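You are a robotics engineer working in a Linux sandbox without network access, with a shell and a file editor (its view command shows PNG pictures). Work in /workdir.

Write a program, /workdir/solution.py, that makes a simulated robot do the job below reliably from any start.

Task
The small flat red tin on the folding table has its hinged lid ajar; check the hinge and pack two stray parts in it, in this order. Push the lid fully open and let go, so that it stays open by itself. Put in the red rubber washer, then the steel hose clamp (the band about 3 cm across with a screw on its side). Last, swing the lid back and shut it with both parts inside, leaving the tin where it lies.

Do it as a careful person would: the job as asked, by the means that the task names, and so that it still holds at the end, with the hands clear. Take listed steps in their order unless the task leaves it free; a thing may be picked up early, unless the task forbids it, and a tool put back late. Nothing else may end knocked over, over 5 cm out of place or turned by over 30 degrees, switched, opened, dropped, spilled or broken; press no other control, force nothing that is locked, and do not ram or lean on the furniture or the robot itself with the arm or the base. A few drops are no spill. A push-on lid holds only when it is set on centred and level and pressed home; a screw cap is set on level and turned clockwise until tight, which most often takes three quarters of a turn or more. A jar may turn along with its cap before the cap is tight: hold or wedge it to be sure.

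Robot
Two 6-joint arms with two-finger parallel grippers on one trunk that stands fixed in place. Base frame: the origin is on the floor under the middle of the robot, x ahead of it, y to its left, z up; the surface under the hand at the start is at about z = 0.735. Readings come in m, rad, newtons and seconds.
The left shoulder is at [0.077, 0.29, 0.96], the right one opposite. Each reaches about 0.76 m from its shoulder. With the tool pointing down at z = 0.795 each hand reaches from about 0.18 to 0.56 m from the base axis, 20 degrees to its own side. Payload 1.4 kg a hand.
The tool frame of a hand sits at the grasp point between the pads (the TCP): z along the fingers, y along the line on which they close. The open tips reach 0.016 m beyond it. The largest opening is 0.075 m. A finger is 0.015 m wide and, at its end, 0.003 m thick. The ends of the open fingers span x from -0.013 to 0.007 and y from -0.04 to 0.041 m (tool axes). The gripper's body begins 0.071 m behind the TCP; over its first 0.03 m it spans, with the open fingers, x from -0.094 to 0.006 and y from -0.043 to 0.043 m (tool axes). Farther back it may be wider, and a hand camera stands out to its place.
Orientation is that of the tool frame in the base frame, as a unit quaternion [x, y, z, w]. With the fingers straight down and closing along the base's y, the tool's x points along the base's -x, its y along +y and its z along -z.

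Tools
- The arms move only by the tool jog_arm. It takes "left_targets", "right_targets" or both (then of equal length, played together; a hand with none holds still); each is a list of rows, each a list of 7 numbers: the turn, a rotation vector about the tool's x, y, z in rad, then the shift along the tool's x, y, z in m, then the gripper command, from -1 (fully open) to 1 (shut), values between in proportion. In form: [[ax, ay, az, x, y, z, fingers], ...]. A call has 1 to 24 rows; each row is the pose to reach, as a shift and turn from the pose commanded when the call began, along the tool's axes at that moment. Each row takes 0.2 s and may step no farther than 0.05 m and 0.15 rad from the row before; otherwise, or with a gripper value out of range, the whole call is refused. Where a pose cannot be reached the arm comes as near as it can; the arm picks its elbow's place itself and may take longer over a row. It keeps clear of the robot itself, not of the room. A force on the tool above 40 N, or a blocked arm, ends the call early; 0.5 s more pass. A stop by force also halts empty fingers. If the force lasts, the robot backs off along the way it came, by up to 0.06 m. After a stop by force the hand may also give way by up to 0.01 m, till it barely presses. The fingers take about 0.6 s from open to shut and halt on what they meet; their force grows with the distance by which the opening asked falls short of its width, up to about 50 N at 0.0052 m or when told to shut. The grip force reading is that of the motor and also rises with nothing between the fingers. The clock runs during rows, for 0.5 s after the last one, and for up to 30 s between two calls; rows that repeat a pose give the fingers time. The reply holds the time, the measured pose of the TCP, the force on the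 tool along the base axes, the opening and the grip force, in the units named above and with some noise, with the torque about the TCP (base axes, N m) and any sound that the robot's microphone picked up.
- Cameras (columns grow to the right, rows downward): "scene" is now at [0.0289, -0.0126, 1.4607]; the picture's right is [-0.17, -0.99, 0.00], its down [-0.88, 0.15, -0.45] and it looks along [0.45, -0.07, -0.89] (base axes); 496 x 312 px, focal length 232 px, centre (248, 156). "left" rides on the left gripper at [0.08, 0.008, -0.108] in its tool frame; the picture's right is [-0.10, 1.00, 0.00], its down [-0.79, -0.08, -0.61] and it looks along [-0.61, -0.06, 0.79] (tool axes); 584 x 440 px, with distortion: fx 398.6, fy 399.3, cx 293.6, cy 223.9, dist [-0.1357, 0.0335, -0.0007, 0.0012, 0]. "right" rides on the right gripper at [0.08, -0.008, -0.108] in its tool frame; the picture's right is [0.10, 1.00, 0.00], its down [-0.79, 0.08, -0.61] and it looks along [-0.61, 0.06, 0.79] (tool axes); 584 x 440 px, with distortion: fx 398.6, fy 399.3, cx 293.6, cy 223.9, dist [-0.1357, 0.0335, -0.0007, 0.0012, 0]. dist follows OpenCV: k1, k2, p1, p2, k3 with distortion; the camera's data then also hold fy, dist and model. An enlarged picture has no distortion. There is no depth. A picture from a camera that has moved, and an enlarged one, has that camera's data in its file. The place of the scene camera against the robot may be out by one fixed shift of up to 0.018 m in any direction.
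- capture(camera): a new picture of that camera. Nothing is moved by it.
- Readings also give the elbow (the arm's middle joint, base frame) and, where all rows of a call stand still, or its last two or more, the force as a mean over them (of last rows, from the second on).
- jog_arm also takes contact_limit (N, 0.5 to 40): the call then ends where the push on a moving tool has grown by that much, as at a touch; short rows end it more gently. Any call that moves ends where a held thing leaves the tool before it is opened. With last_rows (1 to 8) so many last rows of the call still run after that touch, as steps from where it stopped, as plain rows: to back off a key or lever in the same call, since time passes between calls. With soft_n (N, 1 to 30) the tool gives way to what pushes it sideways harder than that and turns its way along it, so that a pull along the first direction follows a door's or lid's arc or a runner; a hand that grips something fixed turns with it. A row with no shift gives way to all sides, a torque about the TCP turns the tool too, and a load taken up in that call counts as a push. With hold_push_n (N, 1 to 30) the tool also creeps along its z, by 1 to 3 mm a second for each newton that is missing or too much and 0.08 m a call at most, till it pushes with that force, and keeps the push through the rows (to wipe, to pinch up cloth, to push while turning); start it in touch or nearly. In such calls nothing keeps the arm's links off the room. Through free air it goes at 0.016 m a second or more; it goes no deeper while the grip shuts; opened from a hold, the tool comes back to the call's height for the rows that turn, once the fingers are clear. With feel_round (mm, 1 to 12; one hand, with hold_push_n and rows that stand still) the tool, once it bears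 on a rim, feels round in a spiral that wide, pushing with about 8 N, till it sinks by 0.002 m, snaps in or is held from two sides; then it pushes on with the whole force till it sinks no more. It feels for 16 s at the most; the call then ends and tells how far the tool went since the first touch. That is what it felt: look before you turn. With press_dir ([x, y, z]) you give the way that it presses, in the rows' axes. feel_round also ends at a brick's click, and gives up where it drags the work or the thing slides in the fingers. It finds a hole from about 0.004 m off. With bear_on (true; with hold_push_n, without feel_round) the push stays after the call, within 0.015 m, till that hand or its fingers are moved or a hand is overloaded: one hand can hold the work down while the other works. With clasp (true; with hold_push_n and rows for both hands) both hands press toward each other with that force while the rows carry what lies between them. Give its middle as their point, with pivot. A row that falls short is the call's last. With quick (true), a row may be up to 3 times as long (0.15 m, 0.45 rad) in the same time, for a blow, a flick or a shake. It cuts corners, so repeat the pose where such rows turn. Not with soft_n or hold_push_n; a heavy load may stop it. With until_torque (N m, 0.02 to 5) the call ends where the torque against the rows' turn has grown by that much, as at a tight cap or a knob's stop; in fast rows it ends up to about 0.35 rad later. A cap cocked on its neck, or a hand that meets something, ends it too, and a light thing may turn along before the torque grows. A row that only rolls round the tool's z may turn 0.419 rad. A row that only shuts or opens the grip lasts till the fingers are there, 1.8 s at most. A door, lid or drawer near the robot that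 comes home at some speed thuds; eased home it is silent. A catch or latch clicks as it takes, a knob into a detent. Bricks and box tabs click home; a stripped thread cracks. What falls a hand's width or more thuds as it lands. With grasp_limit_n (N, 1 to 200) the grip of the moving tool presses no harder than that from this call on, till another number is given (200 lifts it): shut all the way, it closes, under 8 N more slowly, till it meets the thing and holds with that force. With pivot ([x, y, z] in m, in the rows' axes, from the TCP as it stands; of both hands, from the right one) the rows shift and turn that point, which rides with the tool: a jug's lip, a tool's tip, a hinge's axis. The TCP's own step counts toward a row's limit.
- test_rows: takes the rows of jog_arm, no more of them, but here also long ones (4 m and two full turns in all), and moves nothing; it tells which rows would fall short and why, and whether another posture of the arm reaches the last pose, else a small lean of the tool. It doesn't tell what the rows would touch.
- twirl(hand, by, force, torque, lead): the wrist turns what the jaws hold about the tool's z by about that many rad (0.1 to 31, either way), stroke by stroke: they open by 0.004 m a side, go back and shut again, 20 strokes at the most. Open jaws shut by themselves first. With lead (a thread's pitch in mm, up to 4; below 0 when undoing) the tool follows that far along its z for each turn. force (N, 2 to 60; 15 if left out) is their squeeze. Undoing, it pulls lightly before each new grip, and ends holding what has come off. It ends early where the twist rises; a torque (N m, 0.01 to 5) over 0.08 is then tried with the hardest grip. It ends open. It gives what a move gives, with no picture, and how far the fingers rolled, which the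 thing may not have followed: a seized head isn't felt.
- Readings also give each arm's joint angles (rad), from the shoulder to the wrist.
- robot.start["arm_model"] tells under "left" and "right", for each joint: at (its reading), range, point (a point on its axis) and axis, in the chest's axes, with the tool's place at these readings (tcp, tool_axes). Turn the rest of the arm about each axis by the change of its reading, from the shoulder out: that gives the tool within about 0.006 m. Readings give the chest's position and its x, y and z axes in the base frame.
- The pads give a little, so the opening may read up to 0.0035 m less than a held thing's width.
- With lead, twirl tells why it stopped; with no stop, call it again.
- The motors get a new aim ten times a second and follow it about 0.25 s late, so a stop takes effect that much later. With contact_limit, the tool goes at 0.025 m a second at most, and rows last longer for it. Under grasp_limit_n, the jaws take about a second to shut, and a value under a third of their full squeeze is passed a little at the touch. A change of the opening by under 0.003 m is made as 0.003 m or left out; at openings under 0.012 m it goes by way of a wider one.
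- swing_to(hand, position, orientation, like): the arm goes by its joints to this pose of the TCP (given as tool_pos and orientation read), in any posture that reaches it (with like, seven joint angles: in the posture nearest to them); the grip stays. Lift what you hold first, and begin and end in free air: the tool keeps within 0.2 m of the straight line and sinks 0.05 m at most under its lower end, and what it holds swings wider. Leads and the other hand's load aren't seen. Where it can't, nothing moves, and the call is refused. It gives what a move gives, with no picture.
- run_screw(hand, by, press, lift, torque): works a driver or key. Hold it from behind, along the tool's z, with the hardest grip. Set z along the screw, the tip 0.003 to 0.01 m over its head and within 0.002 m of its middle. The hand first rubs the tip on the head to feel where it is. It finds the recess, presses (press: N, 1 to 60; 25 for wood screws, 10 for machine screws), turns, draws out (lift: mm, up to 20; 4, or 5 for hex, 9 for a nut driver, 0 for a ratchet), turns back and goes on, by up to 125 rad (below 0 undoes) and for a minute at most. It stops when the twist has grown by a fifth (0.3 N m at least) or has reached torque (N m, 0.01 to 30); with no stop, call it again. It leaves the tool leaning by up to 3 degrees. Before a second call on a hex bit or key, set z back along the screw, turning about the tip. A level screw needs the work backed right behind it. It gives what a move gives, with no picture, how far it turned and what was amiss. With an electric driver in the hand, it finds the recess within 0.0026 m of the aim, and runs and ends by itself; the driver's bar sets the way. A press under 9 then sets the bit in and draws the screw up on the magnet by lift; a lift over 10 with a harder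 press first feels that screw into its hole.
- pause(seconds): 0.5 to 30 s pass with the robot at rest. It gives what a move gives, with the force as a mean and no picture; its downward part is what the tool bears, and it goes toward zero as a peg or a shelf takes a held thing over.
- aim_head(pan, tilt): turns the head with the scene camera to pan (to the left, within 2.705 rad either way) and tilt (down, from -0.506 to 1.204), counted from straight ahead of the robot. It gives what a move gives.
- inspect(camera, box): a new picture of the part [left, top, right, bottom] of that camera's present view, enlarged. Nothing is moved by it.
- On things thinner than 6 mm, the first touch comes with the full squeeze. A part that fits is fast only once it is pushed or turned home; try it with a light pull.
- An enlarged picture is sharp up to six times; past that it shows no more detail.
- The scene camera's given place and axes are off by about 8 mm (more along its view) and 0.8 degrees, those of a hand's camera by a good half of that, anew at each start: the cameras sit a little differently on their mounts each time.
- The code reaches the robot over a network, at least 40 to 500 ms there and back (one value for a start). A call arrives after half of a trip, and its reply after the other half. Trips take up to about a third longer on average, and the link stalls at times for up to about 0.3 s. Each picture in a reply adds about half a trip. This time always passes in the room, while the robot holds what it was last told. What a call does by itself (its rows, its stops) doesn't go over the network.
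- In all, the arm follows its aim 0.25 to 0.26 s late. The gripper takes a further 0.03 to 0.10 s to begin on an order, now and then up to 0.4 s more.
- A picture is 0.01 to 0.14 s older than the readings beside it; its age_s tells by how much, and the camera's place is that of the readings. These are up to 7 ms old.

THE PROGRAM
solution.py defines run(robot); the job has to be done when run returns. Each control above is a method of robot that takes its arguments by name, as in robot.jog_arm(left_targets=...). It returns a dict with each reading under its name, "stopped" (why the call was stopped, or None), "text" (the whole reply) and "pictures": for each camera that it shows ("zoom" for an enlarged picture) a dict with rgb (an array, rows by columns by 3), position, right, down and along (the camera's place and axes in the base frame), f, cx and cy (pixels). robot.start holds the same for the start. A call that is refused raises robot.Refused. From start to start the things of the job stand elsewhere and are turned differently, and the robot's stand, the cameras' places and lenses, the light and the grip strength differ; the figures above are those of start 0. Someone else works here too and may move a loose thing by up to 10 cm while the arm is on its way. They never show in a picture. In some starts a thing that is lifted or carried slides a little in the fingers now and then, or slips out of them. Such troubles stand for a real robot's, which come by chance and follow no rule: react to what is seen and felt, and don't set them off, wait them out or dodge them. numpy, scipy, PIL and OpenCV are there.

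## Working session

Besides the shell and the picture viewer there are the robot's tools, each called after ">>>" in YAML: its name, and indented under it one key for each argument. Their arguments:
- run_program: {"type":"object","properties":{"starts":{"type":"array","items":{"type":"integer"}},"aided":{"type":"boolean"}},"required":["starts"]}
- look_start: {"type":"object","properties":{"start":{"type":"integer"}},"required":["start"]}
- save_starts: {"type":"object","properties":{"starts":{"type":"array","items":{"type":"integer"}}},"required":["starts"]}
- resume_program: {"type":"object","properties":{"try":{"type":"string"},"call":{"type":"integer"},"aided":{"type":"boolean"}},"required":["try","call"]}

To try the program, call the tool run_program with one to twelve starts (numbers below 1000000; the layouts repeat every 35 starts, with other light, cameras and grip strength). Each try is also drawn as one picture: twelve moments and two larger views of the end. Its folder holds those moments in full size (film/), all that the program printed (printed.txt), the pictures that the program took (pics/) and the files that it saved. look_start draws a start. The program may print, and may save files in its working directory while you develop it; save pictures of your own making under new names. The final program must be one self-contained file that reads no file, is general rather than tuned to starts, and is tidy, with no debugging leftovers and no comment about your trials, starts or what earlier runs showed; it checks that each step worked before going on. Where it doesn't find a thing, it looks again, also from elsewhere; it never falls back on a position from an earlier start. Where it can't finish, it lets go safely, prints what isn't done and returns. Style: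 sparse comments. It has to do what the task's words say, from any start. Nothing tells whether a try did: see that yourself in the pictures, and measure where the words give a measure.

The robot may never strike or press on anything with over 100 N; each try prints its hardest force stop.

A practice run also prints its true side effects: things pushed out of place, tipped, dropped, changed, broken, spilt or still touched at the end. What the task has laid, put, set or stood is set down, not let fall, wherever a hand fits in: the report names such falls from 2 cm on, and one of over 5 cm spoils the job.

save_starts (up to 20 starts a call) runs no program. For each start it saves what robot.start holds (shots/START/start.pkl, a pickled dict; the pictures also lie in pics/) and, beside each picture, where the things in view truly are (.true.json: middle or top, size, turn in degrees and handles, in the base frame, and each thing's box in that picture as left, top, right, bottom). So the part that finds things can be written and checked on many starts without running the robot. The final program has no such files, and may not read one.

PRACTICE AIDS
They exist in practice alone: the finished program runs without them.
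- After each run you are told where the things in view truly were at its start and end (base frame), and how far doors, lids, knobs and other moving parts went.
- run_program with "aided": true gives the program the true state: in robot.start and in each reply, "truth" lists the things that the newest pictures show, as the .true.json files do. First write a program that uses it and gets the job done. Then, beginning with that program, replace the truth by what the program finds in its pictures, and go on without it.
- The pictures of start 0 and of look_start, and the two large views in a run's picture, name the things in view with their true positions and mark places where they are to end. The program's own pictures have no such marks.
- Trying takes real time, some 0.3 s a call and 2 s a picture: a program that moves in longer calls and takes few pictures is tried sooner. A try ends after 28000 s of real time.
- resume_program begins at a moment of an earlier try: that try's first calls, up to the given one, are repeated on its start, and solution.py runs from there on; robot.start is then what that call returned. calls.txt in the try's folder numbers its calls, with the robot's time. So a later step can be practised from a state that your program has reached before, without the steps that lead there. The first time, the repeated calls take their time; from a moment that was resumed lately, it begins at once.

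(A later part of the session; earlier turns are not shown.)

>>> run_program:
  starts: [1061,1035,1036,1037,1038,1039,1040,1041,1042,1044,1045,1046]

```text
start 1061: the program ran to its end; ended at 340 s after 171 calls; force stops 0; side effects: none; picture: runs/045_start1061/film.png
truly, at the start (base frame, m): red tin lid middle [0.375, 0.031, 0.781], turned to 44.6 degrees (shut 0.0, open 130.0); new washer middle [0.316, 0.156, 0.738], turned 169.0 degrees; hose clamp tin middle [0.367, 0.023, 0.744], turned -46.0 degrees; hose clamp middle [0.34, 0.211, 0.739], turned 131.0 degrees; rubber eraser block middle [0.415, -0.116, 0.747], turned -10.0 degrees; rubber stopper middle [0.413, -0.149, 0.746], turned 0.0 degrees; flapper chain middle [0.515, 0.138, 0.738], turned -90.0 degrees; square key middle [0.436, -0.134, 0.742], turned -101.0 degrees; dark nut middle [0.448, -0.133, 0.741], turned 0.0 degrees; brass slug middle [0.464, -0.135, 0.741], turned 0.0 degrees; flux brush middle [0.477, -0.095, 0.741], turned 3.0 degrees; carpenter pencil middle [0.479, -0.125, 0.741], turned -18.0 degrees; toilet flapper middle [0.588, 0.14, 0.754], turned -23.0 degrees; bagged supply tube middle [0.596, 0.309, 0.745], turned -2.0 degrees; green cap middle [0.424, -0.269, 0.744], turned 0.0 degrees; pocket screwdriver middle [0.483, -0.257, 0.744], turned -4.0 degrees
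truly, at the end (base frame, m): red tin lid middle [0.366, 0.024, 0.755], turned to -0.0 degrees (shut 0.0, open 130.0); new washer middle [0.351, 0.043, 0.742], turned 155.0 degrees; hose clamp tin middle [0.366, 0.024, 0.744], turned -47.0 degrees; hose clamp middle [0.384, 0.01, 0.743], turned 81.0 degrees; left tool box latch middle [0.357, -0.435, 0.924], turned to 84.0 degrees (shut 0.0, open 100.0); parts dish middle [0.472, -0.415, 0.83], turned 1.0 degrees; bagged brass nuts middle [0.478, -0.472, 0.825], turned 1.0 degrees; green cap middle [0.424, -0.269, 0.744], turned 0.0 degrees; bagged slip washers middle [0.472, -0.531, 0.826], turned 6.0 degrees; pocket screwdriver middle [0.483, -0.257, 0.744], turned -4.0 degrees; fittings box middle [0.47, -0.5, 0.775], turned 0.0 degrees; rivet sachet middle [0.587, -0.425, 0.845], turned -98.0 degrees; steel spacer middle [0.497, -0.275, 0.741], turned 0.0 degrees; putty tub lid middle [0.588, -0.421, 0.841], turned 0.0 degrees; rubber stopper middle [0.413, -0.149, 0.746], turned 0.0 degrees; steel ferrule middle [0.495, -0.246, 0.742], turned 0.0 degrees
truly, parts that move: red tin lid turns from 0 (shut) to 130 (open) degrees: 44.6 at the start, -0 to 130 on the way, -0 at the end; left tool box latch turns from 0 (shut) to 100 (open) degrees: 84 at the start, 84 to 84 on the way, 84 at the end; large roller wheel turns from 0 (shut) to 360 (open) degrees: 0.7 at the start, 0.7 to 0.7 on the way, 0.7 at the end
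Done: both parts are in the tin and its lid is shut.

start 1035: the program ran to its end; ended at 337 s after 170 calls; force stops 0; side effects: none; picture: runs/045_start1035/film.png
truly, at the start (base frame, m): red tin lid middle [0.375, -0.05, 0.781], turned to 44.7 degrees (shut 0.0, open 130.0); new washer middle [0.378, 0.034, 0.738], turned 119.0 degrees; hose clamp tin middle [0.376, -0.038, 0.744], turned 177.0 degrees; hose clamp middle [0.271, 0.017, 0.739], turned -120.0 degrees; rubber eraser block middle [0.365, -0.166, 0.747], turned -10.0 degrees; rubber stopper middle [0.363, -0.199, 0.746], turned 0.0 degrees; square key middle [0.386, -0.184, 0.742], turned -101.0 degrees; dark nut middle [0.398, -0.183, 0.741], turned 0.0 degrees; steel coupler middle [0.402, -0.202, 0.744], turned 0.0 degrees; brass slug middle [0.414, -0.185, 0.741], turned 0.0 degrees; flux brush middle [0.427, -0.145, 0.741], turned 3.0 degrees; carpenter pencil middle [0.429, -0.175, 0.741], turned -18.0 degrees; rubber washer middle [0.43, -0.2, 0.74], turned 0.0 degrees; large socket middle [0.449, -0.201, 0.748], turned 0.0 degrees; flapper chain middle [0.465, 0.088, 0.738], turned -90.0 degrees; yellow pencil middle [0.512, -0.141, 0.744], turned -177.0 degrees
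truly, at the end (base frame, m): red tin lid middle [0.376, -0.039, 0.755], turned to -0.0 degrees (shut 0.0, open 130.0); new washer middle [0.401, -0.042, 0.742], turned 109.0 degrees; hose clamp tin middle [0.376, -0.039, 0.744], turned 177.0 degrees; hose clamp middle [0.35, -0.044, 0.743], turned -121.0 degrees; left tool box latch middle [0.307, -0.485, 0.924], turned to 84.0 degrees (shut 0.0, open 100.0); screw packet middle [0.419, -0.454, 0.825], turned 4.0 degrees; parts dish middle [0.422, -0.465, 0.83], turned 1.0 degrees; cotter pin middle [0.439, -0.48, 0.822], turned 13.0 degrees; bright nut middle [0.362, -0.339, 0.741], turned 0.0 degrees; green cap middle [0.374, -0.319, 0.744], turned 0.0 degrees; bagged brass nuts middle [0.428, -0.522, 0.825], turned 1.0 degrees; pocket screwdriver middle [0.433, -0.307, 0.744], turned -4.0 degrees; rubber stopper middle [0.363, -0.199, 0.746], turned 0.0 degrees; steel spacer middle [0.447, -0.325, 0.741], turned 0.0 degrees; steel ferrule middle [0.445, -0.296, 0.742], turned 0.0 degrees; rivet sachet middle [0.537, -0.475, 0.845], turned -98.0 degrees
truly, parts that move: red tin lid turns from 0 (shut) to 130 (open) degrees: 44.7 at the start, -0 to 130 on the way, -0 at the end; left tool box latch turns from 0 (shut) to 100 (open) degrees: 84 at the start, 84 to 84 on the way, 84 at the end; large roller wheel turns from 0 (shut) to 360 (open) degrees: 0.7 at the start, 0.7 to 0.7 on the way, 0.7 at the end
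Done: both parts are in the tin and its lid is shut.

start 1036: the program ran to its end; ended at 355 s after 170 calls; force stops 0; side effects: none; picture: runs/045_start1036/film.png
truly, at the start (base frame, m): red tin lid middle [0.386, -0.005, 0.781], turned to 44.7 degrees (shut 0.0, open 130.0); new washer middle [0.289, -0.021, 0.738], turned 118.0 degrees; hose clamp tin middle [0.385, 0.007, 0.744], turned -178.0 degrees; hose clamp middle [0.43, 0.173, 0.739], turned -48.0 degrees; rubber eraser block middle [0.365, -0.166, 0.747], turned -10.0 degrees; rubber stopper middle [0.363, -0.199, 0.746], turned 0.0 degrees; square key middle [0.386, -0.184, 0.742], turned -101.0 degrees; steel coupler middle [0.402, -0.202, 0.744], turned 0.0 degrees; brass slug middle [0.414, -0.185, 0.741], turned 0.0 degrees; carpenter pencil middle [0.429, -0.175, 0.741], turned -18.0 degrees; rubber washer middle [0.43, -0.2, 0.74], turned 0.0 degrees; large socket middle [0.449, -0.201, 0.748], turned 0.0 degrees; flapper chain middle [0.465, 0.088, 0.738], turned -90.0 degrees; yellow pencil middle [0.512, -0.141, 0.744], turned -177.0 degrees; green cap middle [0.374, -0.319, 0.744], turned 0.0 degrees; pocket screwdriver middle [0.433, -0.307, 0.744], turned -4.0 degrees
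truly, at the end (base frame, m): red tin lid middle [0.386, 0.006, 0.755], turned to -0.0 degrees (shut 0.0, open 130.0); new washer middle [0.363, 0.003, 0.742], turned 108.0 degrees; hose clamp tin middle [0.386, 0.006, 0.744], turned -177.0 degrees; hose clamp middle [0.41, 0.009, 0.743], turned -77.0 degrees; left tool box latch middle [0.307, -0.485, 0.924], turned to 84.0 degrees (shut 0.0, open 100.0); screw packet middle [0.419, -0.454, 0.825], turned 4.0 degrees; parts dish middle [0.422, -0.465, 0.83], turned 1.0 degrees; cotter pin middle [0.439, -0.48, 0.822], turned 13.0 degrees; green cap middle [0.374, -0.319, 0.744], turned 0.0 degrees; bright nut middle [0.362, -0.339, 0.741], turned 0.0 degrees; bagged brass nuts middle [0.428, -0.522, 0.825], turned 1.0 degrees; pocket screwdriver middle [0.433, -0.307, 0.744], turned -4.0 degrees; rubber stopper middle [0.363, -0.199, 0.746], turned 0.0 degrees; steel spacer middle [0.447, -0.325, 0.741], turned 0.0 degrees; steel ferrule middle [0.445, -0.296, 0.742], turned 0.0 degrees; steel coupler middle [0.402, -0.202, 0.744], turned 0.0 degrees
truly, parts that move: red tin lid turns from 0 (shut) to 130 (open) degrees: 44.7 at the start, -0 to 130 on the way, -0 at the end; left tool box latch turns from 0 (shut) to 100 (open) degrees: 84 at the start, 84 to 84 on the way, 84 at the end; large roller wheel turns from 0 (shut) to 360 (open) degrees: 0.7 at the start, 0.7 to 0.7 on the way, 0.7 at the end
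Done: both parts are in the tin and its lid is shut.

start 1037: the program ran to its end; ended at 360 s after 179 calls; force stops 0; side effects: none; picture: runs/045_start1037/film.png
truly, at the start (base frame, m): red tin lid middle [0.401, -0.047, 0.781], turned to 44.7 degrees (shut 0.0, open 130.0); new washer middle [0.375, 0.164, 0.738], turned -54.0 degrees; hose clamp tin middle [0.403, -0.035, 0.744], turned 170.0 degrees; hose clamp middle [0.367, 0.052, 0.739], turned 161.0 degrees; rubber eraser block middle [0.365, -0.166, 0.747], turned -10.0 degrees; rubber stopper middle [0.363, -0.199, 0.746], turned 0.0 degrees; square key middle [0.386, -0.184, 0.742], turned -101.0 degrees; dark nut middle [0.398, -0.183, 0.741], turned 0.0 degrees; flux brush middle [0.427, -0.145, 0.741], turned 3.0 degrees; steel coupler middle [0.402, -0.202, 0.744], turned 0.0 degrees; brass slug middle [0.414, -0.185, 0.741], turned 0.0 degrees; carpenter pencil middle [0.429, -0.175, 0.741], turned -18.0 degrees; rubber washer middle [0.43, -0.2, 0.74], turned 0.0 degrees; large socket middle [0.449, -0.201, 0.748], turned 0.0 degrees; yellow pencil middle [0.512, -0.141, 0.744], turned -177.0 degrees; green cap middle [0.374, -0.319, 0.744], turned 0.0 degrees
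truly, at the end (base frame, m): red tin lid middle [0.403, -0.036, 0.755], turned to -0.0 degrees (shut 0.0, open 130.0); new washer middle [0.38, -0.029, 0.742], turned -76.0 degrees; hose clamp tin middle [0.403, -0.036, 0.744], turned 170.0 degrees; hose clamp middle [0.426, -0.04, 0.743], turned 121.0 degrees; left tool box latch middle [0.307, -0.484, 0.924], turned to 84.0 degrees (shut 0.0, open 100.0); screw packet middle [0.419, -0.454, 0.825], turned 4.0 degrees; parts dish middle [0.422, -0.465, 0.83], turned 1.0 degrees; cotter pin middle [0.439, -0.48, 0.822], turned 13.0 degrees; bright nut middle [0.362, -0.339, 0.741], turned 0.0 degrees; green cap middle [0.374, -0.319, 0.744], turned 0.0 degrees; bagged brass nuts middle [0.428, -0.522, 0.825], turned 1.0 degrees; pocket screwdriver middle [0.433, -0.307, 0.744], turned -4.0 degrees; rubber stopper middle [0.363, -0.199, 0.746], turned 0.0 degrees; steel spacer middle [0.447, -0.325, 0.741], turned 0.0 degrees; steel ferrule middle [0.445, -0.296, 0.742], turned 0.0 degrees; steel coupler middle [0.402, -0.202, 0.744], turned 0.0 degrees
truly, parts that move: red tin lid turns from 0 (shut) to 130 (open) degrees: 44.7 at the start, -0 to 130 on the way, -0 at the end; left tool box latch turns from 0 (shut) to 100 (open) degrees: 84 at the start, 84 to 84 on the way, 84 at the end; large roller wheel turns from 0 (shut) to 360 (open) degrees: 0.7 at the start, 0.7 to 0.7 on the way, 0.7 at the end
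Done: both parts are in the tin and its lid is shut.

start 1038: the program ran to its end; ended at 373 s after 195 calls; force stops 0; side effects: none; picture: runs/045_start1038/film.png
truly, at the start (base frame, m): red tin lid middle [0.415, -0.082, 0.781], turned to 44.7 degrees (shut 0.0, open 130.0); new washer middle [0.311, 0.122, 0.738], turned 8.0 degrees; hose clamp tin middle [0.411, -0.071, 0.744], turned -158.0 degrees; hose clamp middle [0.406, 0.045, 0.739], turned 161.0 degrees; rubber eraser block middle [0.415, -0.216, 0.747], turned -10.0 degrees; rubber stopper middle [0.413, -0.249, 0.746], turned 0.0 degrees; square key middle [0.436, -0.234, 0.742], turned -101.0 degrees; dark nut middle [0.448, -0.233, 0.741], turned 0.0 degrees; steel coupler middle [0.452, -0.252, 0.744], turned 0.0 degrees; brass slug middle [0.464, -0.235, 0.741], turned 0.0 degrees; flux brush middle [0.477, -0.195, 0.741], turned 3.0 degrees; carpenter pencil middle [0.479, -0.225, 0.741], turned -18.0 degrees; rubber washer middle [0.48, -0.25, 0.74], turned 0.0 degrees; large socket middle [0.499, -0.251, 0.748], turned 0.0 degrees; green cap middle [0.424, -0.369, 0.744], turned 0.0 degrees; pocket screwdriver middle [0.483, -0.357, 0.744], turned -4.0 degrees
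truly, at the end (base frame, m): red tin lid middle [0.413, -0.071, 0.755], turned to -0.0 degrees (shut 0.0, open 130.0); new washer middle [0.439, -0.065, 0.742], turned -4.0 degrees; hose clamp tin middle [0.413, -0.071, 0.744], turned -158.0 degrees; hose clamp middle [0.386, -0.071, 0.743], turned 116.0 degrees; left tool box latch middle [0.357, -0.535, 0.924], turned to 84.0 degrees (shut 0.0, open 100.0); green cap middle [0.424, -0.369, 0.744], turned 0.0 degrees; rubber stopper middle [0.413, -0.249, 0.746], turned 0.0 degrees; parts dish middle [0.472, -0.515, 0.83], turned 1.0 degrees; rubber eraser block middle [0.415, -0.216, 0.747], turned -10.0 degrees; pocket screwdriver middle [0.483, -0.357, 0.744], turned -4.0 degrees; steel coupler middle [0.452, -0.252, 0.744], turned 0.0 degrees; square key middle [0.436, -0.234, 0.742], turned -101.0 degrees; dark nut middle [0.448, -0.233, 0.741], turned 0.0 degrees; brass slug middle [0.464, -0.235, 0.741], turned 0.0 degrees; steel ferrule middle [0.495, -0.346, 0.742], turned 0.0 degrees; rubber washer middle [0.48, -0.25, 0.74], turned 0.0 degrees
truly, parts that move: red tin lid turns from 0 (shut) to 130 (open) degrees: 44.7 at the start, -0 to 130 on the way, -0 at the end; left tool box latch turns from 0 (shut) to 100 (open) degrees: 84 at the start, 84 to 84 on the way, 84 at the end; large roller wheel turns from 0 (shut) to 360 (open) degrees: 0.7 at the start, 0.7 to 0.7 on the way, 0.7 at the end
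Backing off: the washer is not where it was
Done: both parts are in the tin and its lid is shut.

start 1039: the program ran to its end; ended at 412 s after 183 calls; force stops 0; side effects: none; picture: runs/045_start1039/film.png
truly, at the start (base frame, m): red tin lid middle [0.376, -0.023, 0.781], turned to 45.0 degrees (shut 0.0, open 130.0); new washer middle [0.29, 0.217, 0.738], turned 129.0 degrees; hose clamp tin middle [0.375, -0.034, 0.744], turned -5.0 degrees; hose clamp middle [0.452, 0.222, 0.739], turned 3.0 degrees; rubber eraser block middle [0.365, -0.116, 0.747], turned -10.0 degrees; rubber stopper middle [0.363, -0.149, 0.746], turned 0.0 degrees; square key middle [0.386, -0.134, 0.742], turned -101.0 degrees; dark nut middle [0.398, -0.133, 0.741], turned 0.0 degrees; steel coupler middle [0.402, -0.152, 0.744], turned 0.0 degrees; flapper chain middle [0.465, 0.138, 0.738], turned -90.0 degrees; brass slug middle [0.414, -0.135, 0.741], turned 0.0 degrees; carpenter pencil middle [0.429, -0.125, 0.741], turned -18.0 degrees; flux brush middle [0.427, -0.095, 0.741], turned 3.0 degrees; rubber washer middle [0.43, -0.15, 0.74], turned 0.0 degrees; large socket middle [0.449, -0.151, 0.748], turned 0.0 degrees; toilet flapper middle [0.538, 0.14, 0.754], turned -23.0 degrees
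truly, at the end (base frame, m): red tin lid middle [0.375, -0.033, 0.755], turned to -0.0 degrees (shut 0.0, open 130.0); hose clamp tin middle [0.375, -0.033, 0.744], turned -4.0 degrees; left tool box latch middle [0.307, -0.435, 0.924], turned to 84.0 degrees (shut 0.0, open 100.0); screw packet middle [0.419, -0.404, 0.825], turned 4.0 degrees; parts dish middle [0.422, -0.415, 0.83], turned 1.0 degrees; cotter pin middle [0.439, -0.43, 0.822], turned 13.0 degrees; bagged brass nuts middle [0.428, -0.472, 0.825], turned 1.0 degrees; torch tip box middle [0.423, -0.407, 0.778], turned 0.0 degrees; green cap middle [0.374, -0.269, 0.744], turned 0.0 degrees; bagged slip washers middle [0.422, -0.531, 0.826], turned 6.0 degrees; rivet sachet middle [0.537, -0.425, 0.845], turned -98.0 degrees; putty tub lid middle [0.538, -0.421, 0.841], turned 0.0 degrees; pocket screwdriver middle [0.433, -0.257, 0.744], turned -4.0 degrees; sealant can cap middle [0.53, -0.527, 0.908], turned 0.0 degrees; fittings box middle [0.42, -0.5, 0.775], turned 0.0 degrees; steel spacer middle [0.447, -0.275, 0.741], turned 0.0 degrees
truly, parts that move: red tin lid turns from 0 (shut) to 130 (open) degrees: 45 at the start, -0 to 130 on the way, -0 at the end; left tool box latch turns from 0 (shut) to 100 (open) degrees: 84 at the start, 84 to 84 on the way, 84 at the end; large roller wheel turns from 0 (shut) to 360 (open) degrees: 0.7 at the start, 0.7 to 0.7 on the way, 0.7 at the end
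Backing off: the washer is not where it was
Done: both parts are in the tin and its lid is shut.

start 1040: the program ran to its end; ended at 344 s after 185 calls; force stops 0; side effects: none; picture: runs/045_start1040/film.png
truly, at the start (base frame, m): red tin lid middle [0.393, -0.037, 0.781], turned to 44.7 degrees (shut 0.0, open 130.0); new washer middle [0.399, 0.099, 0.738], turned 94.0 degrees; hose clamp tin middle [0.397, -0.026, 0.744], turned 158.0 degrees; hose clamp middle [0.499, -0.027, 0.739], turned 113.0 degrees; flapper chain middle [0.515, 0.088, 0.738], turned -90.0 degrees; rubber eraser block middle [0.415, -0.166, 0.747], turned -10.0 degrees; rubber stopper middle [0.413, -0.199, 0.746], turned 0.0 degrees; toilet flapper middle [0.588, 0.09, 0.754], turned -23.0 degrees; square key middle [0.436, -0.184, 0.742], turned -101.0 degrees; dark nut middle [0.448, -0.183, 0.741], turned 0.0 degrees; steel coupler middle [0.452, -0.202, 0.744], turned 0.0 degrees; large roller wheel middle [0.603, 0.044, 0.747], turned to 0.7 degrees (shut 0.0, open 360.0); flux brush middle [0.477, -0.145, 0.741], turned 3.0 degrees; brass slug middle [0.464, -0.185, 0.741], turned 0.0 degrees; carpenter pencil middle [0.479, -0.175, 0.741], turned -18.0 degrees; rubber washer middle [0.48, -0.2, 0.74], turned 0.0 degrees
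truly, at the end (base frame, m): red tin lid middle [0.396, -0.028, 0.755], turned to -0.0 degrees (shut 0.0, open 130.0); new washer middle [0.378, -0.009, 0.742], turned 94.0 degrees; hose clamp tin middle [0.396, -0.028, 0.744], turned 159.0 degrees; hose clamp middle [0.418, -0.038, 0.743], turned 84.0 degrees; left tool box latch middle [0.357, -0.484, 0.924], turned to 84.0 degrees (shut 0.0, open 100.0); parts dish middle [0.472, -0.465, 0.83], turned 1.0 degrees; green cap middle [0.424, -0.319, 0.744], turned 0.0 degrees; bagged brass nuts middle [0.478, -0.522, 0.825], turned 1.0 degrees; pocket screwdriver middle [0.483, -0.307, 0.744], turned -4.0 degrees; rubber stopper middle [0.413, -0.199, 0.746], turned 0.0 degrees; steel spacer middle [0.497, -0.325, 0.741], turned 0.0 degrees; steel ferrule middle [0.495, -0.296, 0.742], turned 0.0 degrees; rubber eraser block middle [0.415, -0.166, 0.747], turned -10.0 degrees; steel coupler middle [0.452, -0.202, 0.744], turned 0.0 degrees; square key middle [0.436, -0.184, 0.742], turned -101.0 degrees; dark nut middle [0.448, -0.183, 0.741], turned 0.0 degrees
truly, parts that move: red tin lid turns from 0 (shut) to 130 (open) degrees: 44.7 at the start, -0 to 130 on the way, -0 at the end; large roller wheel turns from 0 (shut) to 360 (open) degrees: 0.7 at the start, 0.7 to 0.7 on the way, 0.7 at the end; left tool box latch turns from 0 (shut) to 100 (open) degrees: 84 at the start, 84 to 84 on the way, 84 at the end
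Backing off: the washer is not where it was
Done: both parts are in the tin and its lid is shut.

start 1041: the program ran to its end; ended at 369 s after 201 calls; force stops 0; side effects: none; picture: runs/045_start1041/film.png
truly, at the start (base frame, m): red tin lid middle [0.376, -0.123, 0.781], turned to 45.0 degrees (shut 0.0, open 130.0); new washer middle [0.355, 0.113, 0.738], turned -166.0 degrees; hose clamp tin middle [0.375, -0.134, 0.744], turned -5.0 degrees; hose clamp middle [0.295, -0.002, 0.739], turned 109.0 degrees; rubber stopper middle [0.363, -0.249, 0.746], turned 0.0 degrees; rubber eraser block middle [0.365, -0.216, 0.747], turned -10.0 degrees; square key middle [0.386, -0.234, 0.742], turned -101.0 degrees; steel coupler middle [0.402, -0.252, 0.744], turned 0.0 degrees; dark nut middle [0.398, -0.233, 0.741], turned 0.0 degrees; brass slug middle [0.414, -0.235, 0.741], turned 0.0 degrees; flapper chain middle [0.465, 0.038, 0.738], turned -90.0 degrees; carpenter pencil middle [0.429, -0.225, 0.741], turned -18.0 degrees; rubber washer middle [0.43, -0.25, 0.74], turned 0.0 degrees; large socket middle [0.449, -0.251, 0.748], turned 0.0 degrees; flux brush middle [0.427, -0.195, 0.741], turned 3.0 degrees; green cap middle [0.374, -0.369, 0.744], turned 0.0 degrees
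truly, at the end (base frame, m): red tin lid middle [0.378, -0.133, 0.755], turned to -0.0 degrees (shut 0.0, open 130.0); hose clamp tin middle [0.378, -0.133, 0.744], turned -3.0 degrees; left tool box latch middle [0.307, -0.535, 0.924], turned to 84.0 degrees (shut 0.0, open 100.0); screw packet middle [0.419, -0.504, 0.825], turned 4.0 degrees; green cap middle [0.374, -0.369, 0.744], turned 0.0 degrees; parts dish middle [0.422, -0.515, 0.83], turned 1.0 degrees; rubber stopper middle [0.363, -0.249, 0.746], turned 0.0 degrees; pocket screwdriver middle [0.433, -0.357, 0.744], turned -4.0 degrees; steel coupler middle [0.402, -0.252, 0.744], turned 0.0 degrees; rubber eraser block middle [0.365, -0.216, 0.747], turned -10.0 degrees; cotter pin middle [0.439, -0.53, 0.822], turned 13.0 degrees; square key middle [0.386, -0.234, 0.742], turned -101.0 degrees; steel ferrule middle [0.445, -0.346, 0.742], turned 0.0 degrees; dark nut middle [0.398, -0.233, 0.741], turned 0.0 degrees; steel spacer middle [0.447, -0.375, 0.741], turned 0.0 degrees; brass slug middle [0.414, -0.235, 0.741], turned 0.0 degrees
truly, parts that move: red tin lid turns from 0 (shut) to 130 (open) degrees: 45 at the start, -0 to 130 on the way, -0 at the end; left tool box latch turns from 0 (shut) to 100 (open) degrees: 84 at the start, 84 to 84 on the way, 84 at the end; large roller wheel turns from 0 (shut) to 360 (open) degrees: 0.7 at the start, 0.7 to 0.7 on the way, 0.7 at the end
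Backing off: the other hand lost its hold on the tin
Done: both parts are in the tin and its lid is shut.

start 1042: the program ran to its end; ended at 344 s after 180 calls; force stops 0; side effects: none; picture: runs/045_start1042/film.png
truly, at the start (base frame, m): red tin lid middle [0.421, -0.011, 0.781], turned to 44.7 degrees (shut 0.0, open 130.0); new washer middle [0.472, 0.152, 0.738], turned 155.0 degrees; hose clamp tin middle [0.415, -0.021, 0.744], turned -31.0 degrees; rubber stopper middle [0.463, -0.199, 0.746], turned 0.0 degrees; rubber eraser block middle [0.465, -0.166, 0.747], turned -10.0 degrees; square key middle [0.486, -0.184, 0.742], turned -101.0 degrees; dark nut middle [0.498, -0.183, 0.741], turned 0.0 degrees; steel coupler middle [0.502, -0.202, 0.744], turned 0.0 degrees; brass slug middle [0.514, -0.185, 0.741], turned 0.0 degrees; carpenter pencil middle [0.529, -0.175, 0.741], turned -18.0 degrees; green cap middle [0.474, -0.319, 0.744], turned 0.0 degrees; rubber washer middle [0.53, -0.2, 0.74], turned 0.0 degrees; flux brush middle [0.527, -0.145, 0.741], turned 3.0 degrees; large socket middle [0.549, -0.201, 0.748], turned 0.0 degrees; flapper chain middle [0.565, 0.088, 0.738], turned -90.0 degrees; yellow pencil middle [0.612, -0.141, 0.744], turned -177.0 degrees
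truly, at the end (base frame, m): red tin lid middle [0.414, -0.021, 0.755], turned to -0.0 degrees (shut 0.0, open 130.0); new washer middle [0.395, -0.006, 0.742], turned 145.0 degrees; hose clamp tin middle [0.414, -0.021, 0.744], turned -31.0 degrees; hose clamp middle [0.431, -0.035, 0.743], turned 96.0 degrees; left tool box latch middle [0.407, -0.485, 0.924], turned to 84.0 degrees (shut 0.0, open 100.0); parts dish middle [0.522, -0.465, 0.83], turned 1.0 degrees; green cap middle [0.474, -0.319, 0.744], turned 0.0 degrees; rubber stopper middle [0.463, -0.199, 0.746], turned 0.0 degrees; pocket screwdriver middle [0.533, -0.307, 0.744], turned -4.0 degrees; rubber eraser block middle [0.465, -0.166, 0.747], turned -10.0 degrees; steel coupler middle [0.502, -0.202, 0.744], turned 0.0 degrees; square key middle [0.486, -0.184, 0.742], turned -101.0 degrees; steel ferrule middle [0.545, -0.296, 0.742], turned 0.0 degrees; dark nut middle [0.498, -0.183, 0.741], turned 0.0 degrees; brass slug middle [0.514, -0.185, 0.741], turned 0.0 degrees; rubber washer middle [0.53, -0.2, 0.74], turned 0.0 degrees
truly, parts that move: red tin lid turns from 0 (shut) to 130 (open) degrees: 44.7 at the start, -0 to 130 on the way, -0 at the end; left tool box latch turns from 0 (shut) to 100 (open) degrees: 84 at the start, 84 to 84 on the way, 84 at the end; large roller wheel turns from 0 (shut) to 360 (open) degrees: 0.7 at the start, 0.7 to 0.7 on the way, 0.7 at the end
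Done: both parts are in the tin and its lid is shut.

start 1044: the program ran to its end; ended at 381 s after 164 calls; force stops 0; side effects: none; picture: runs/045_start1044/film.png
truly, at the start (base frame, m): red tin lid middle [0.409, -0.054, 0.781], turned to 44.7 degrees (shut 0.0, open 130.0); new washer middle [0.44, 0.112, 0.738], turned 79.0 degrees; hose clamp tin middle [0.41, -0.066, 0.744], turned 5.0 degrees; hose clamp middle [0.525, -0.051, 0.739], turned 152.0 degrees; rubber eraser block middle [0.415, -0.216, 0.747], turned -10.0 degrees; rubber stopper middle [0.413, -0.249, 0.746], turned 0.0 degrees; square key middle [0.436, -0.234, 0.742], turned -101.0 degrees; dark nut middle [0.448, -0.233, 0.741], turned 0.0 degrees; steel coupler middle [0.452, -0.252, 0.744], turned 0.0 degrees; brass slug middle [0.464, -0.235, 0.741], turned 0.0 degrees; flux brush middle [0.477, -0.195, 0.741], turned 3.0 degrees; carpenter pencil middle [0.479, -0.225, 0.741], turned -18.0 degrees; rubber washer middle [0.48, -0.25, 0.74], turned 0.0 degrees; large socket middle [0.499, -0.251, 0.748], turned 0.0 degrees; green cap middle [0.424, -0.369, 0.744], turned 0.0 degrees; pocket screwdriver middle [0.483, -0.357, 0.744], turned -4.0 degrees
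truly, at the end (base frame, m): red tin lid middle [0.411, -0.065, 0.755], turned to -0.0 degrees (shut 0.0, open 130.0); new washer middle [0.386, -0.063, 0.742], turned 71.0 degrees; hose clamp tin middle [0.411, -0.065, 0.744], turned 4.0 degrees; hose clamp middle [0.435, -0.067, 0.743], turned 101.0 degrees; left tool box latch middle [0.357, -0.535, 0.924], turned to 84.0 degrees (shut 0.0, open 100.0); green cap middle [0.424, -0.369, 0.744], turned 0.0 degrees; rubber stopper middle [0.413, -0.249, 0.746], turned 0.0 degrees; parts dish middle [0.472, -0.515, 0.83], turned 1.0 degrees; rubber eraser block middle [0.415, -0.216, 0.747], turned -10.0 degrees; pocket screwdriver middle [0.483, -0.357, 0.744], turned -4.0 degrees; steel coupler middle [0.452, -0.252, 0.744], turned 0.0 degrees; square key middle [0.436, -0.234, 0.742], turned -101.0 degrees; dark nut middle [0.448, -0.233, 0.741], turned 0.0 degrees; brass slug middle [0.464, -0.235, 0.741], turned 0.0 degrees; steel ferrule middle [0.495, -0.346, 0.742], turned 0.0 degrees; steel spacer middle [0.497, -0.375, 0.741], turned 0.0 degrees
truly, parts that move: red tin lid turns from 0 (shut) to 130 (open) degrees: 44.7 at the start, -0 to 130 on the way, -0 at the end; left tool box latch turns from 0 (shut) to 100 (open) degrees: 84 at the start, 84 to 84 on the way, 84 at the end; large roller wheel turns from 0 (shut) to 360 (open) degrees: 0.7 at the start, 0.7 to 0.7 on the way, 0.7 at the end
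Done: both parts are in the tin and its lid is shut.

start 1045: the program ran to its end; ended at 347 s after 166 calls; force stops 0; side effects: none; picture: runs/045_start1045/film.png
truly, at the start (base frame, m): red tin lid middle [0.416, -0.016, 0.781], turned to 44.7 degrees (shut 0.0, open 130.0); new washer middle [0.365, 0.208, 0.738], turned 40.0 degrees; hose clamp tin middle [0.426, -0.022, 0.744], turned 58.0 degrees; hose clamp middle [0.548, 0.172, 0.739], turned -170.0 degrees; rubber eraser block middle [0.465, -0.166, 0.747], turned -10.0 degrees; rubber stopper middle [0.463, -0.199, 0.746], turned 0.0 degrees; square key middle [0.486, -0.184, 0.742], turned -101.0 degrees; dark nut middle [0.498, -0.183, 0.741], turned 0.0 degrees; steel coupler middle [0.502, -0.202, 0.744], turned 0.0 degrees; brass slug middle [0.514, -0.185, 0.741], turned 0.0 degrees; flux brush middle [0.527, -0.145, 0.741], turned 3.0 degrees; carpenter pencil middle [0.529, -0.175, 0.741], turned -18.0 degrees; rubber washer middle [0.53, -0.2, 0.74], turned 0.0 degrees; large socket middle [0.549, -0.201, 0.748], turned 0.0 degrees; green cap middle [0.474, -0.319, 0.744], turned 0.0 degrees; pocket screwdriver middle [0.533, -0.307, 0.744], turned -4.0 degrees
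truly, at the end (base frame, m): red tin lid middle [0.424, -0.021, 0.755], turned to -0.0 degrees (shut 0.0, open 130.0); hose clamp tin middle [0.424, -0.021, 0.744], turned 57.0 degrees; hose clamp middle [0.406, -0.039, 0.743], turned 154.0 degrees; left tool box latch middle [0.407, -0.485, 0.924], turned to 84.0 degrees (shut 0.0, open 100.0); parts dish middle [0.522, -0.465, 0.83], turned 1.0 degrees; green cap middle [0.474, -0.319, 0.744], turned 0.0 degrees; rubber stopper middle [0.463, -0.199, 0.746], turned 0.0 degrees; pocket screwdriver middle [0.533, -0.307, 0.744], turned -4.0 degrees; rubber eraser block middle [0.465, -0.166, 0.747], turned -10.0 degrees; steel coupler middle [0.502, -0.202, 0.744], turned 0.0 degrees; square key middle [0.486, -0.184, 0.742], turned -101.0 degrees; steel ferrule middle [0.545, -0.296, 0.742], turned 0.0 degrees; dark nut middle [0.498, -0.183, 0.741], turned 0.0 degrees; brass slug middle [0.514, -0.185, 0.741], turned 0.0 degrees; rubber washer middle [0.53, -0.2, 0.74], turned 0.0 degrees; large socket middle [0.549, -0.201, 0.748], turned 0.0 degrees
truly, parts that move: red tin lid turns from 0 (shut) to 130 (open) degrees: 44.7 at the start, -0 to 130 on the way, -0 at the end; left tool box latch turns from 0 (shut) to 100 (open) degrees: 84 at the start, 84 to 84 on the way, 84 at the end; large roller wheel turns from 0 (shut) to 360 (open) degrees: 0.7 at the start, 0.7 to 0.7 on the way, 0.7 at the end
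Done: both parts are in the tin and its lid is shut.

start 1046: the program ran to its end; ended at 345 s after 172 calls; force stops 0; side effects: none; picture: runs/045_start1046/film.png
truly, at the start (base frame, m): red tin lid middle [0.415, 0.015, 0.781], turned to 44.7 degrees (shut 0.0, open 130.0); new washer middle [0.478, 0.236, 0.738], turned -77.0 degrees; hose clamp tin middle [0.423, 0.024, 0.744], turned 138.0 degrees; hose clamp middle [0.433, 0.23, 0.739], turned -42.0 degrees; left tool box latch middle [0.407, -0.435, 0.924], turned to 84.0 degrees (shut 0.0, open 100.0); parts dish middle [0.522, -0.415, 0.83], turned 1.0 degrees; bagged brass nuts middle [0.528, -0.472, 0.825], turned 1.0 degrees; flapper chain middle [0.565, 0.138, 0.738], turned -90.0 degrees; fittings box middle [0.52, -0.5, 0.775], turned 0.0 degrees; right tool box latch middle [0.407, -0.731, 0.924], turned to 84.0 degrees (shut 0.0, open 100.0); toilet flapper middle [0.638, 0.14, 0.754], turned -23.0 degrees; tool box middle [0.577, -0.583, 0.834], turned -90.0 degrees; sealant can cap middle [0.63, -0.527, 0.908], turned 0.0 degrees; rivet sachet middle [0.637, -0.425, 0.845], turned -98.0 degrees; putty tub lid middle [0.638, -0.421, 0.841], turned 0.0 degrees; bagged supply tube middle [0.646, 0.309, 0.745], turned -2.0 degrees
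truly, at the end (base frame, m): red tin lid middle [0.421, 0.024, 0.755], turned to -0.0 degrees (shut 0.0, open 130.0); new washer middle [0.401, 0.036, 0.742], turned -86.0 degrees; hose clamp tin middle [0.421, 0.024, 0.744], turned 138.0 degrees; hose clamp middle [0.444, 0.01, 0.743], turned -121.0 degrees; left tool box latch middle [0.407, -0.435, 0.924], turned to 84.0 degrees (shut 0.0, open 100.0); parts dish middle [0.522, -0.415, 0.83], turned 1.0 degrees; bagged brass nuts middle [0.528, -0.472, 0.825], turned 1.0 degrees; green cap middle [0.474, -0.269, 0.744], turned 0.0 degrees; pocket screwdriver middle [0.533, -0.257, 0.744], turned -4.0 degrees; rubber stopper middle [0.463, -0.149, 0.746], turned 0.0 degrees; fittings box middle [0.52, -0.5, 0.775], turned 0.0 degrees; steel spacer middle [0.547, -0.275, 0.741], turned 0.0 degrees; steel ferrule middle [0.545, -0.246, 0.742], turned 0.0 degrees; rubber eraser block middle [0.465, -0.116, 0.747], turned -10.0 degrees; steel coupler middle [0.502, -0.152, 0.744], turned 0.0 degrees; putty tub lid middle [0.638, -0.421, 0.841], turned 0.0 degrees
truly, parts that move: red tin lid turns from 0 (shut) to 130 (open) degrees: 44.7 at the start, -0 to 130 on the way, -0 at the end; left tool box latch turns from 0 (shut) to 100 (open) degrees: 84 at the start, 84 to 84 on the way, 84 at the end; right tool box latch turns from 0 (shut) to 100 (open) degrees: 84 at the start, 84 to 84 on the way, 84 at the end; large roller wheel turns from 0 (shut) to 360 (open) degrees: 0.7 at the start, 0.7 to 0.7 on the way, 0.7 at the end
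Done: both parts are in the tin and its lid is shut.
```

```bash
cd /workdir; cat dev/proof.py; python dev/proof.py 045; ls runs | tail -30
```

```text
import sys,glob,os
from PIL import Image, ImageDraw
W,H=248,156
runs=sorted(glob.glob('/workdir/runs/%s_*'%sys.argv[1]))
im=Image.new('RGB',(6*W,((len(runs)+1)//2)*H))
for k,d in enumerate(runs):
    n=sorted(int(os.path.basename(f)[:3]) for f in glob.glob(d+'/pics/*_zoom.png'))
    groups=[]
    for a in n:
        if groups and a-groups[-1][-1]<=2: groups[-1].append(a)
        else: groups.append([a])
    big=[g for g in groups if len(g)>=6]
    for c,a in enumerate([big[-2][0],big[-1][0],n[-1]]):
        p=Image.open('%s/pics/%03d_zoom.png'%(d,a)).convert('RGB'); w,h=p.size
        p=p.crop((w*0.1,h*0.1,w*0.9,h*0.9)).resize((W,H),Image.LANCZOS)
        ImageDraw.Draw(p).text((3,3),'%s %d'%(d.split('start')[-1],a),fill=(0,0,255))
        im.paste(p,(((k%2)*3+c)*W,(k//2)*H))
im.save('/tmp/v.png')
042_start1019
042_start1020
042_start1021
042_start1022
042_start1043
043_start1023
043_start1024
043_start1025
043_start1026
043_start1027
043_start1028
043_start1029
043_start1030
043_start1031
043_start1032
043_start1033
043_start1034
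044_start1026
045_start1035
045_start1036
045_start1037
045_start1038
045_start1039
045_start1040
045_start1041
045_start1042
045_start1044
045_start1045
045_start1046
045_start1061
```

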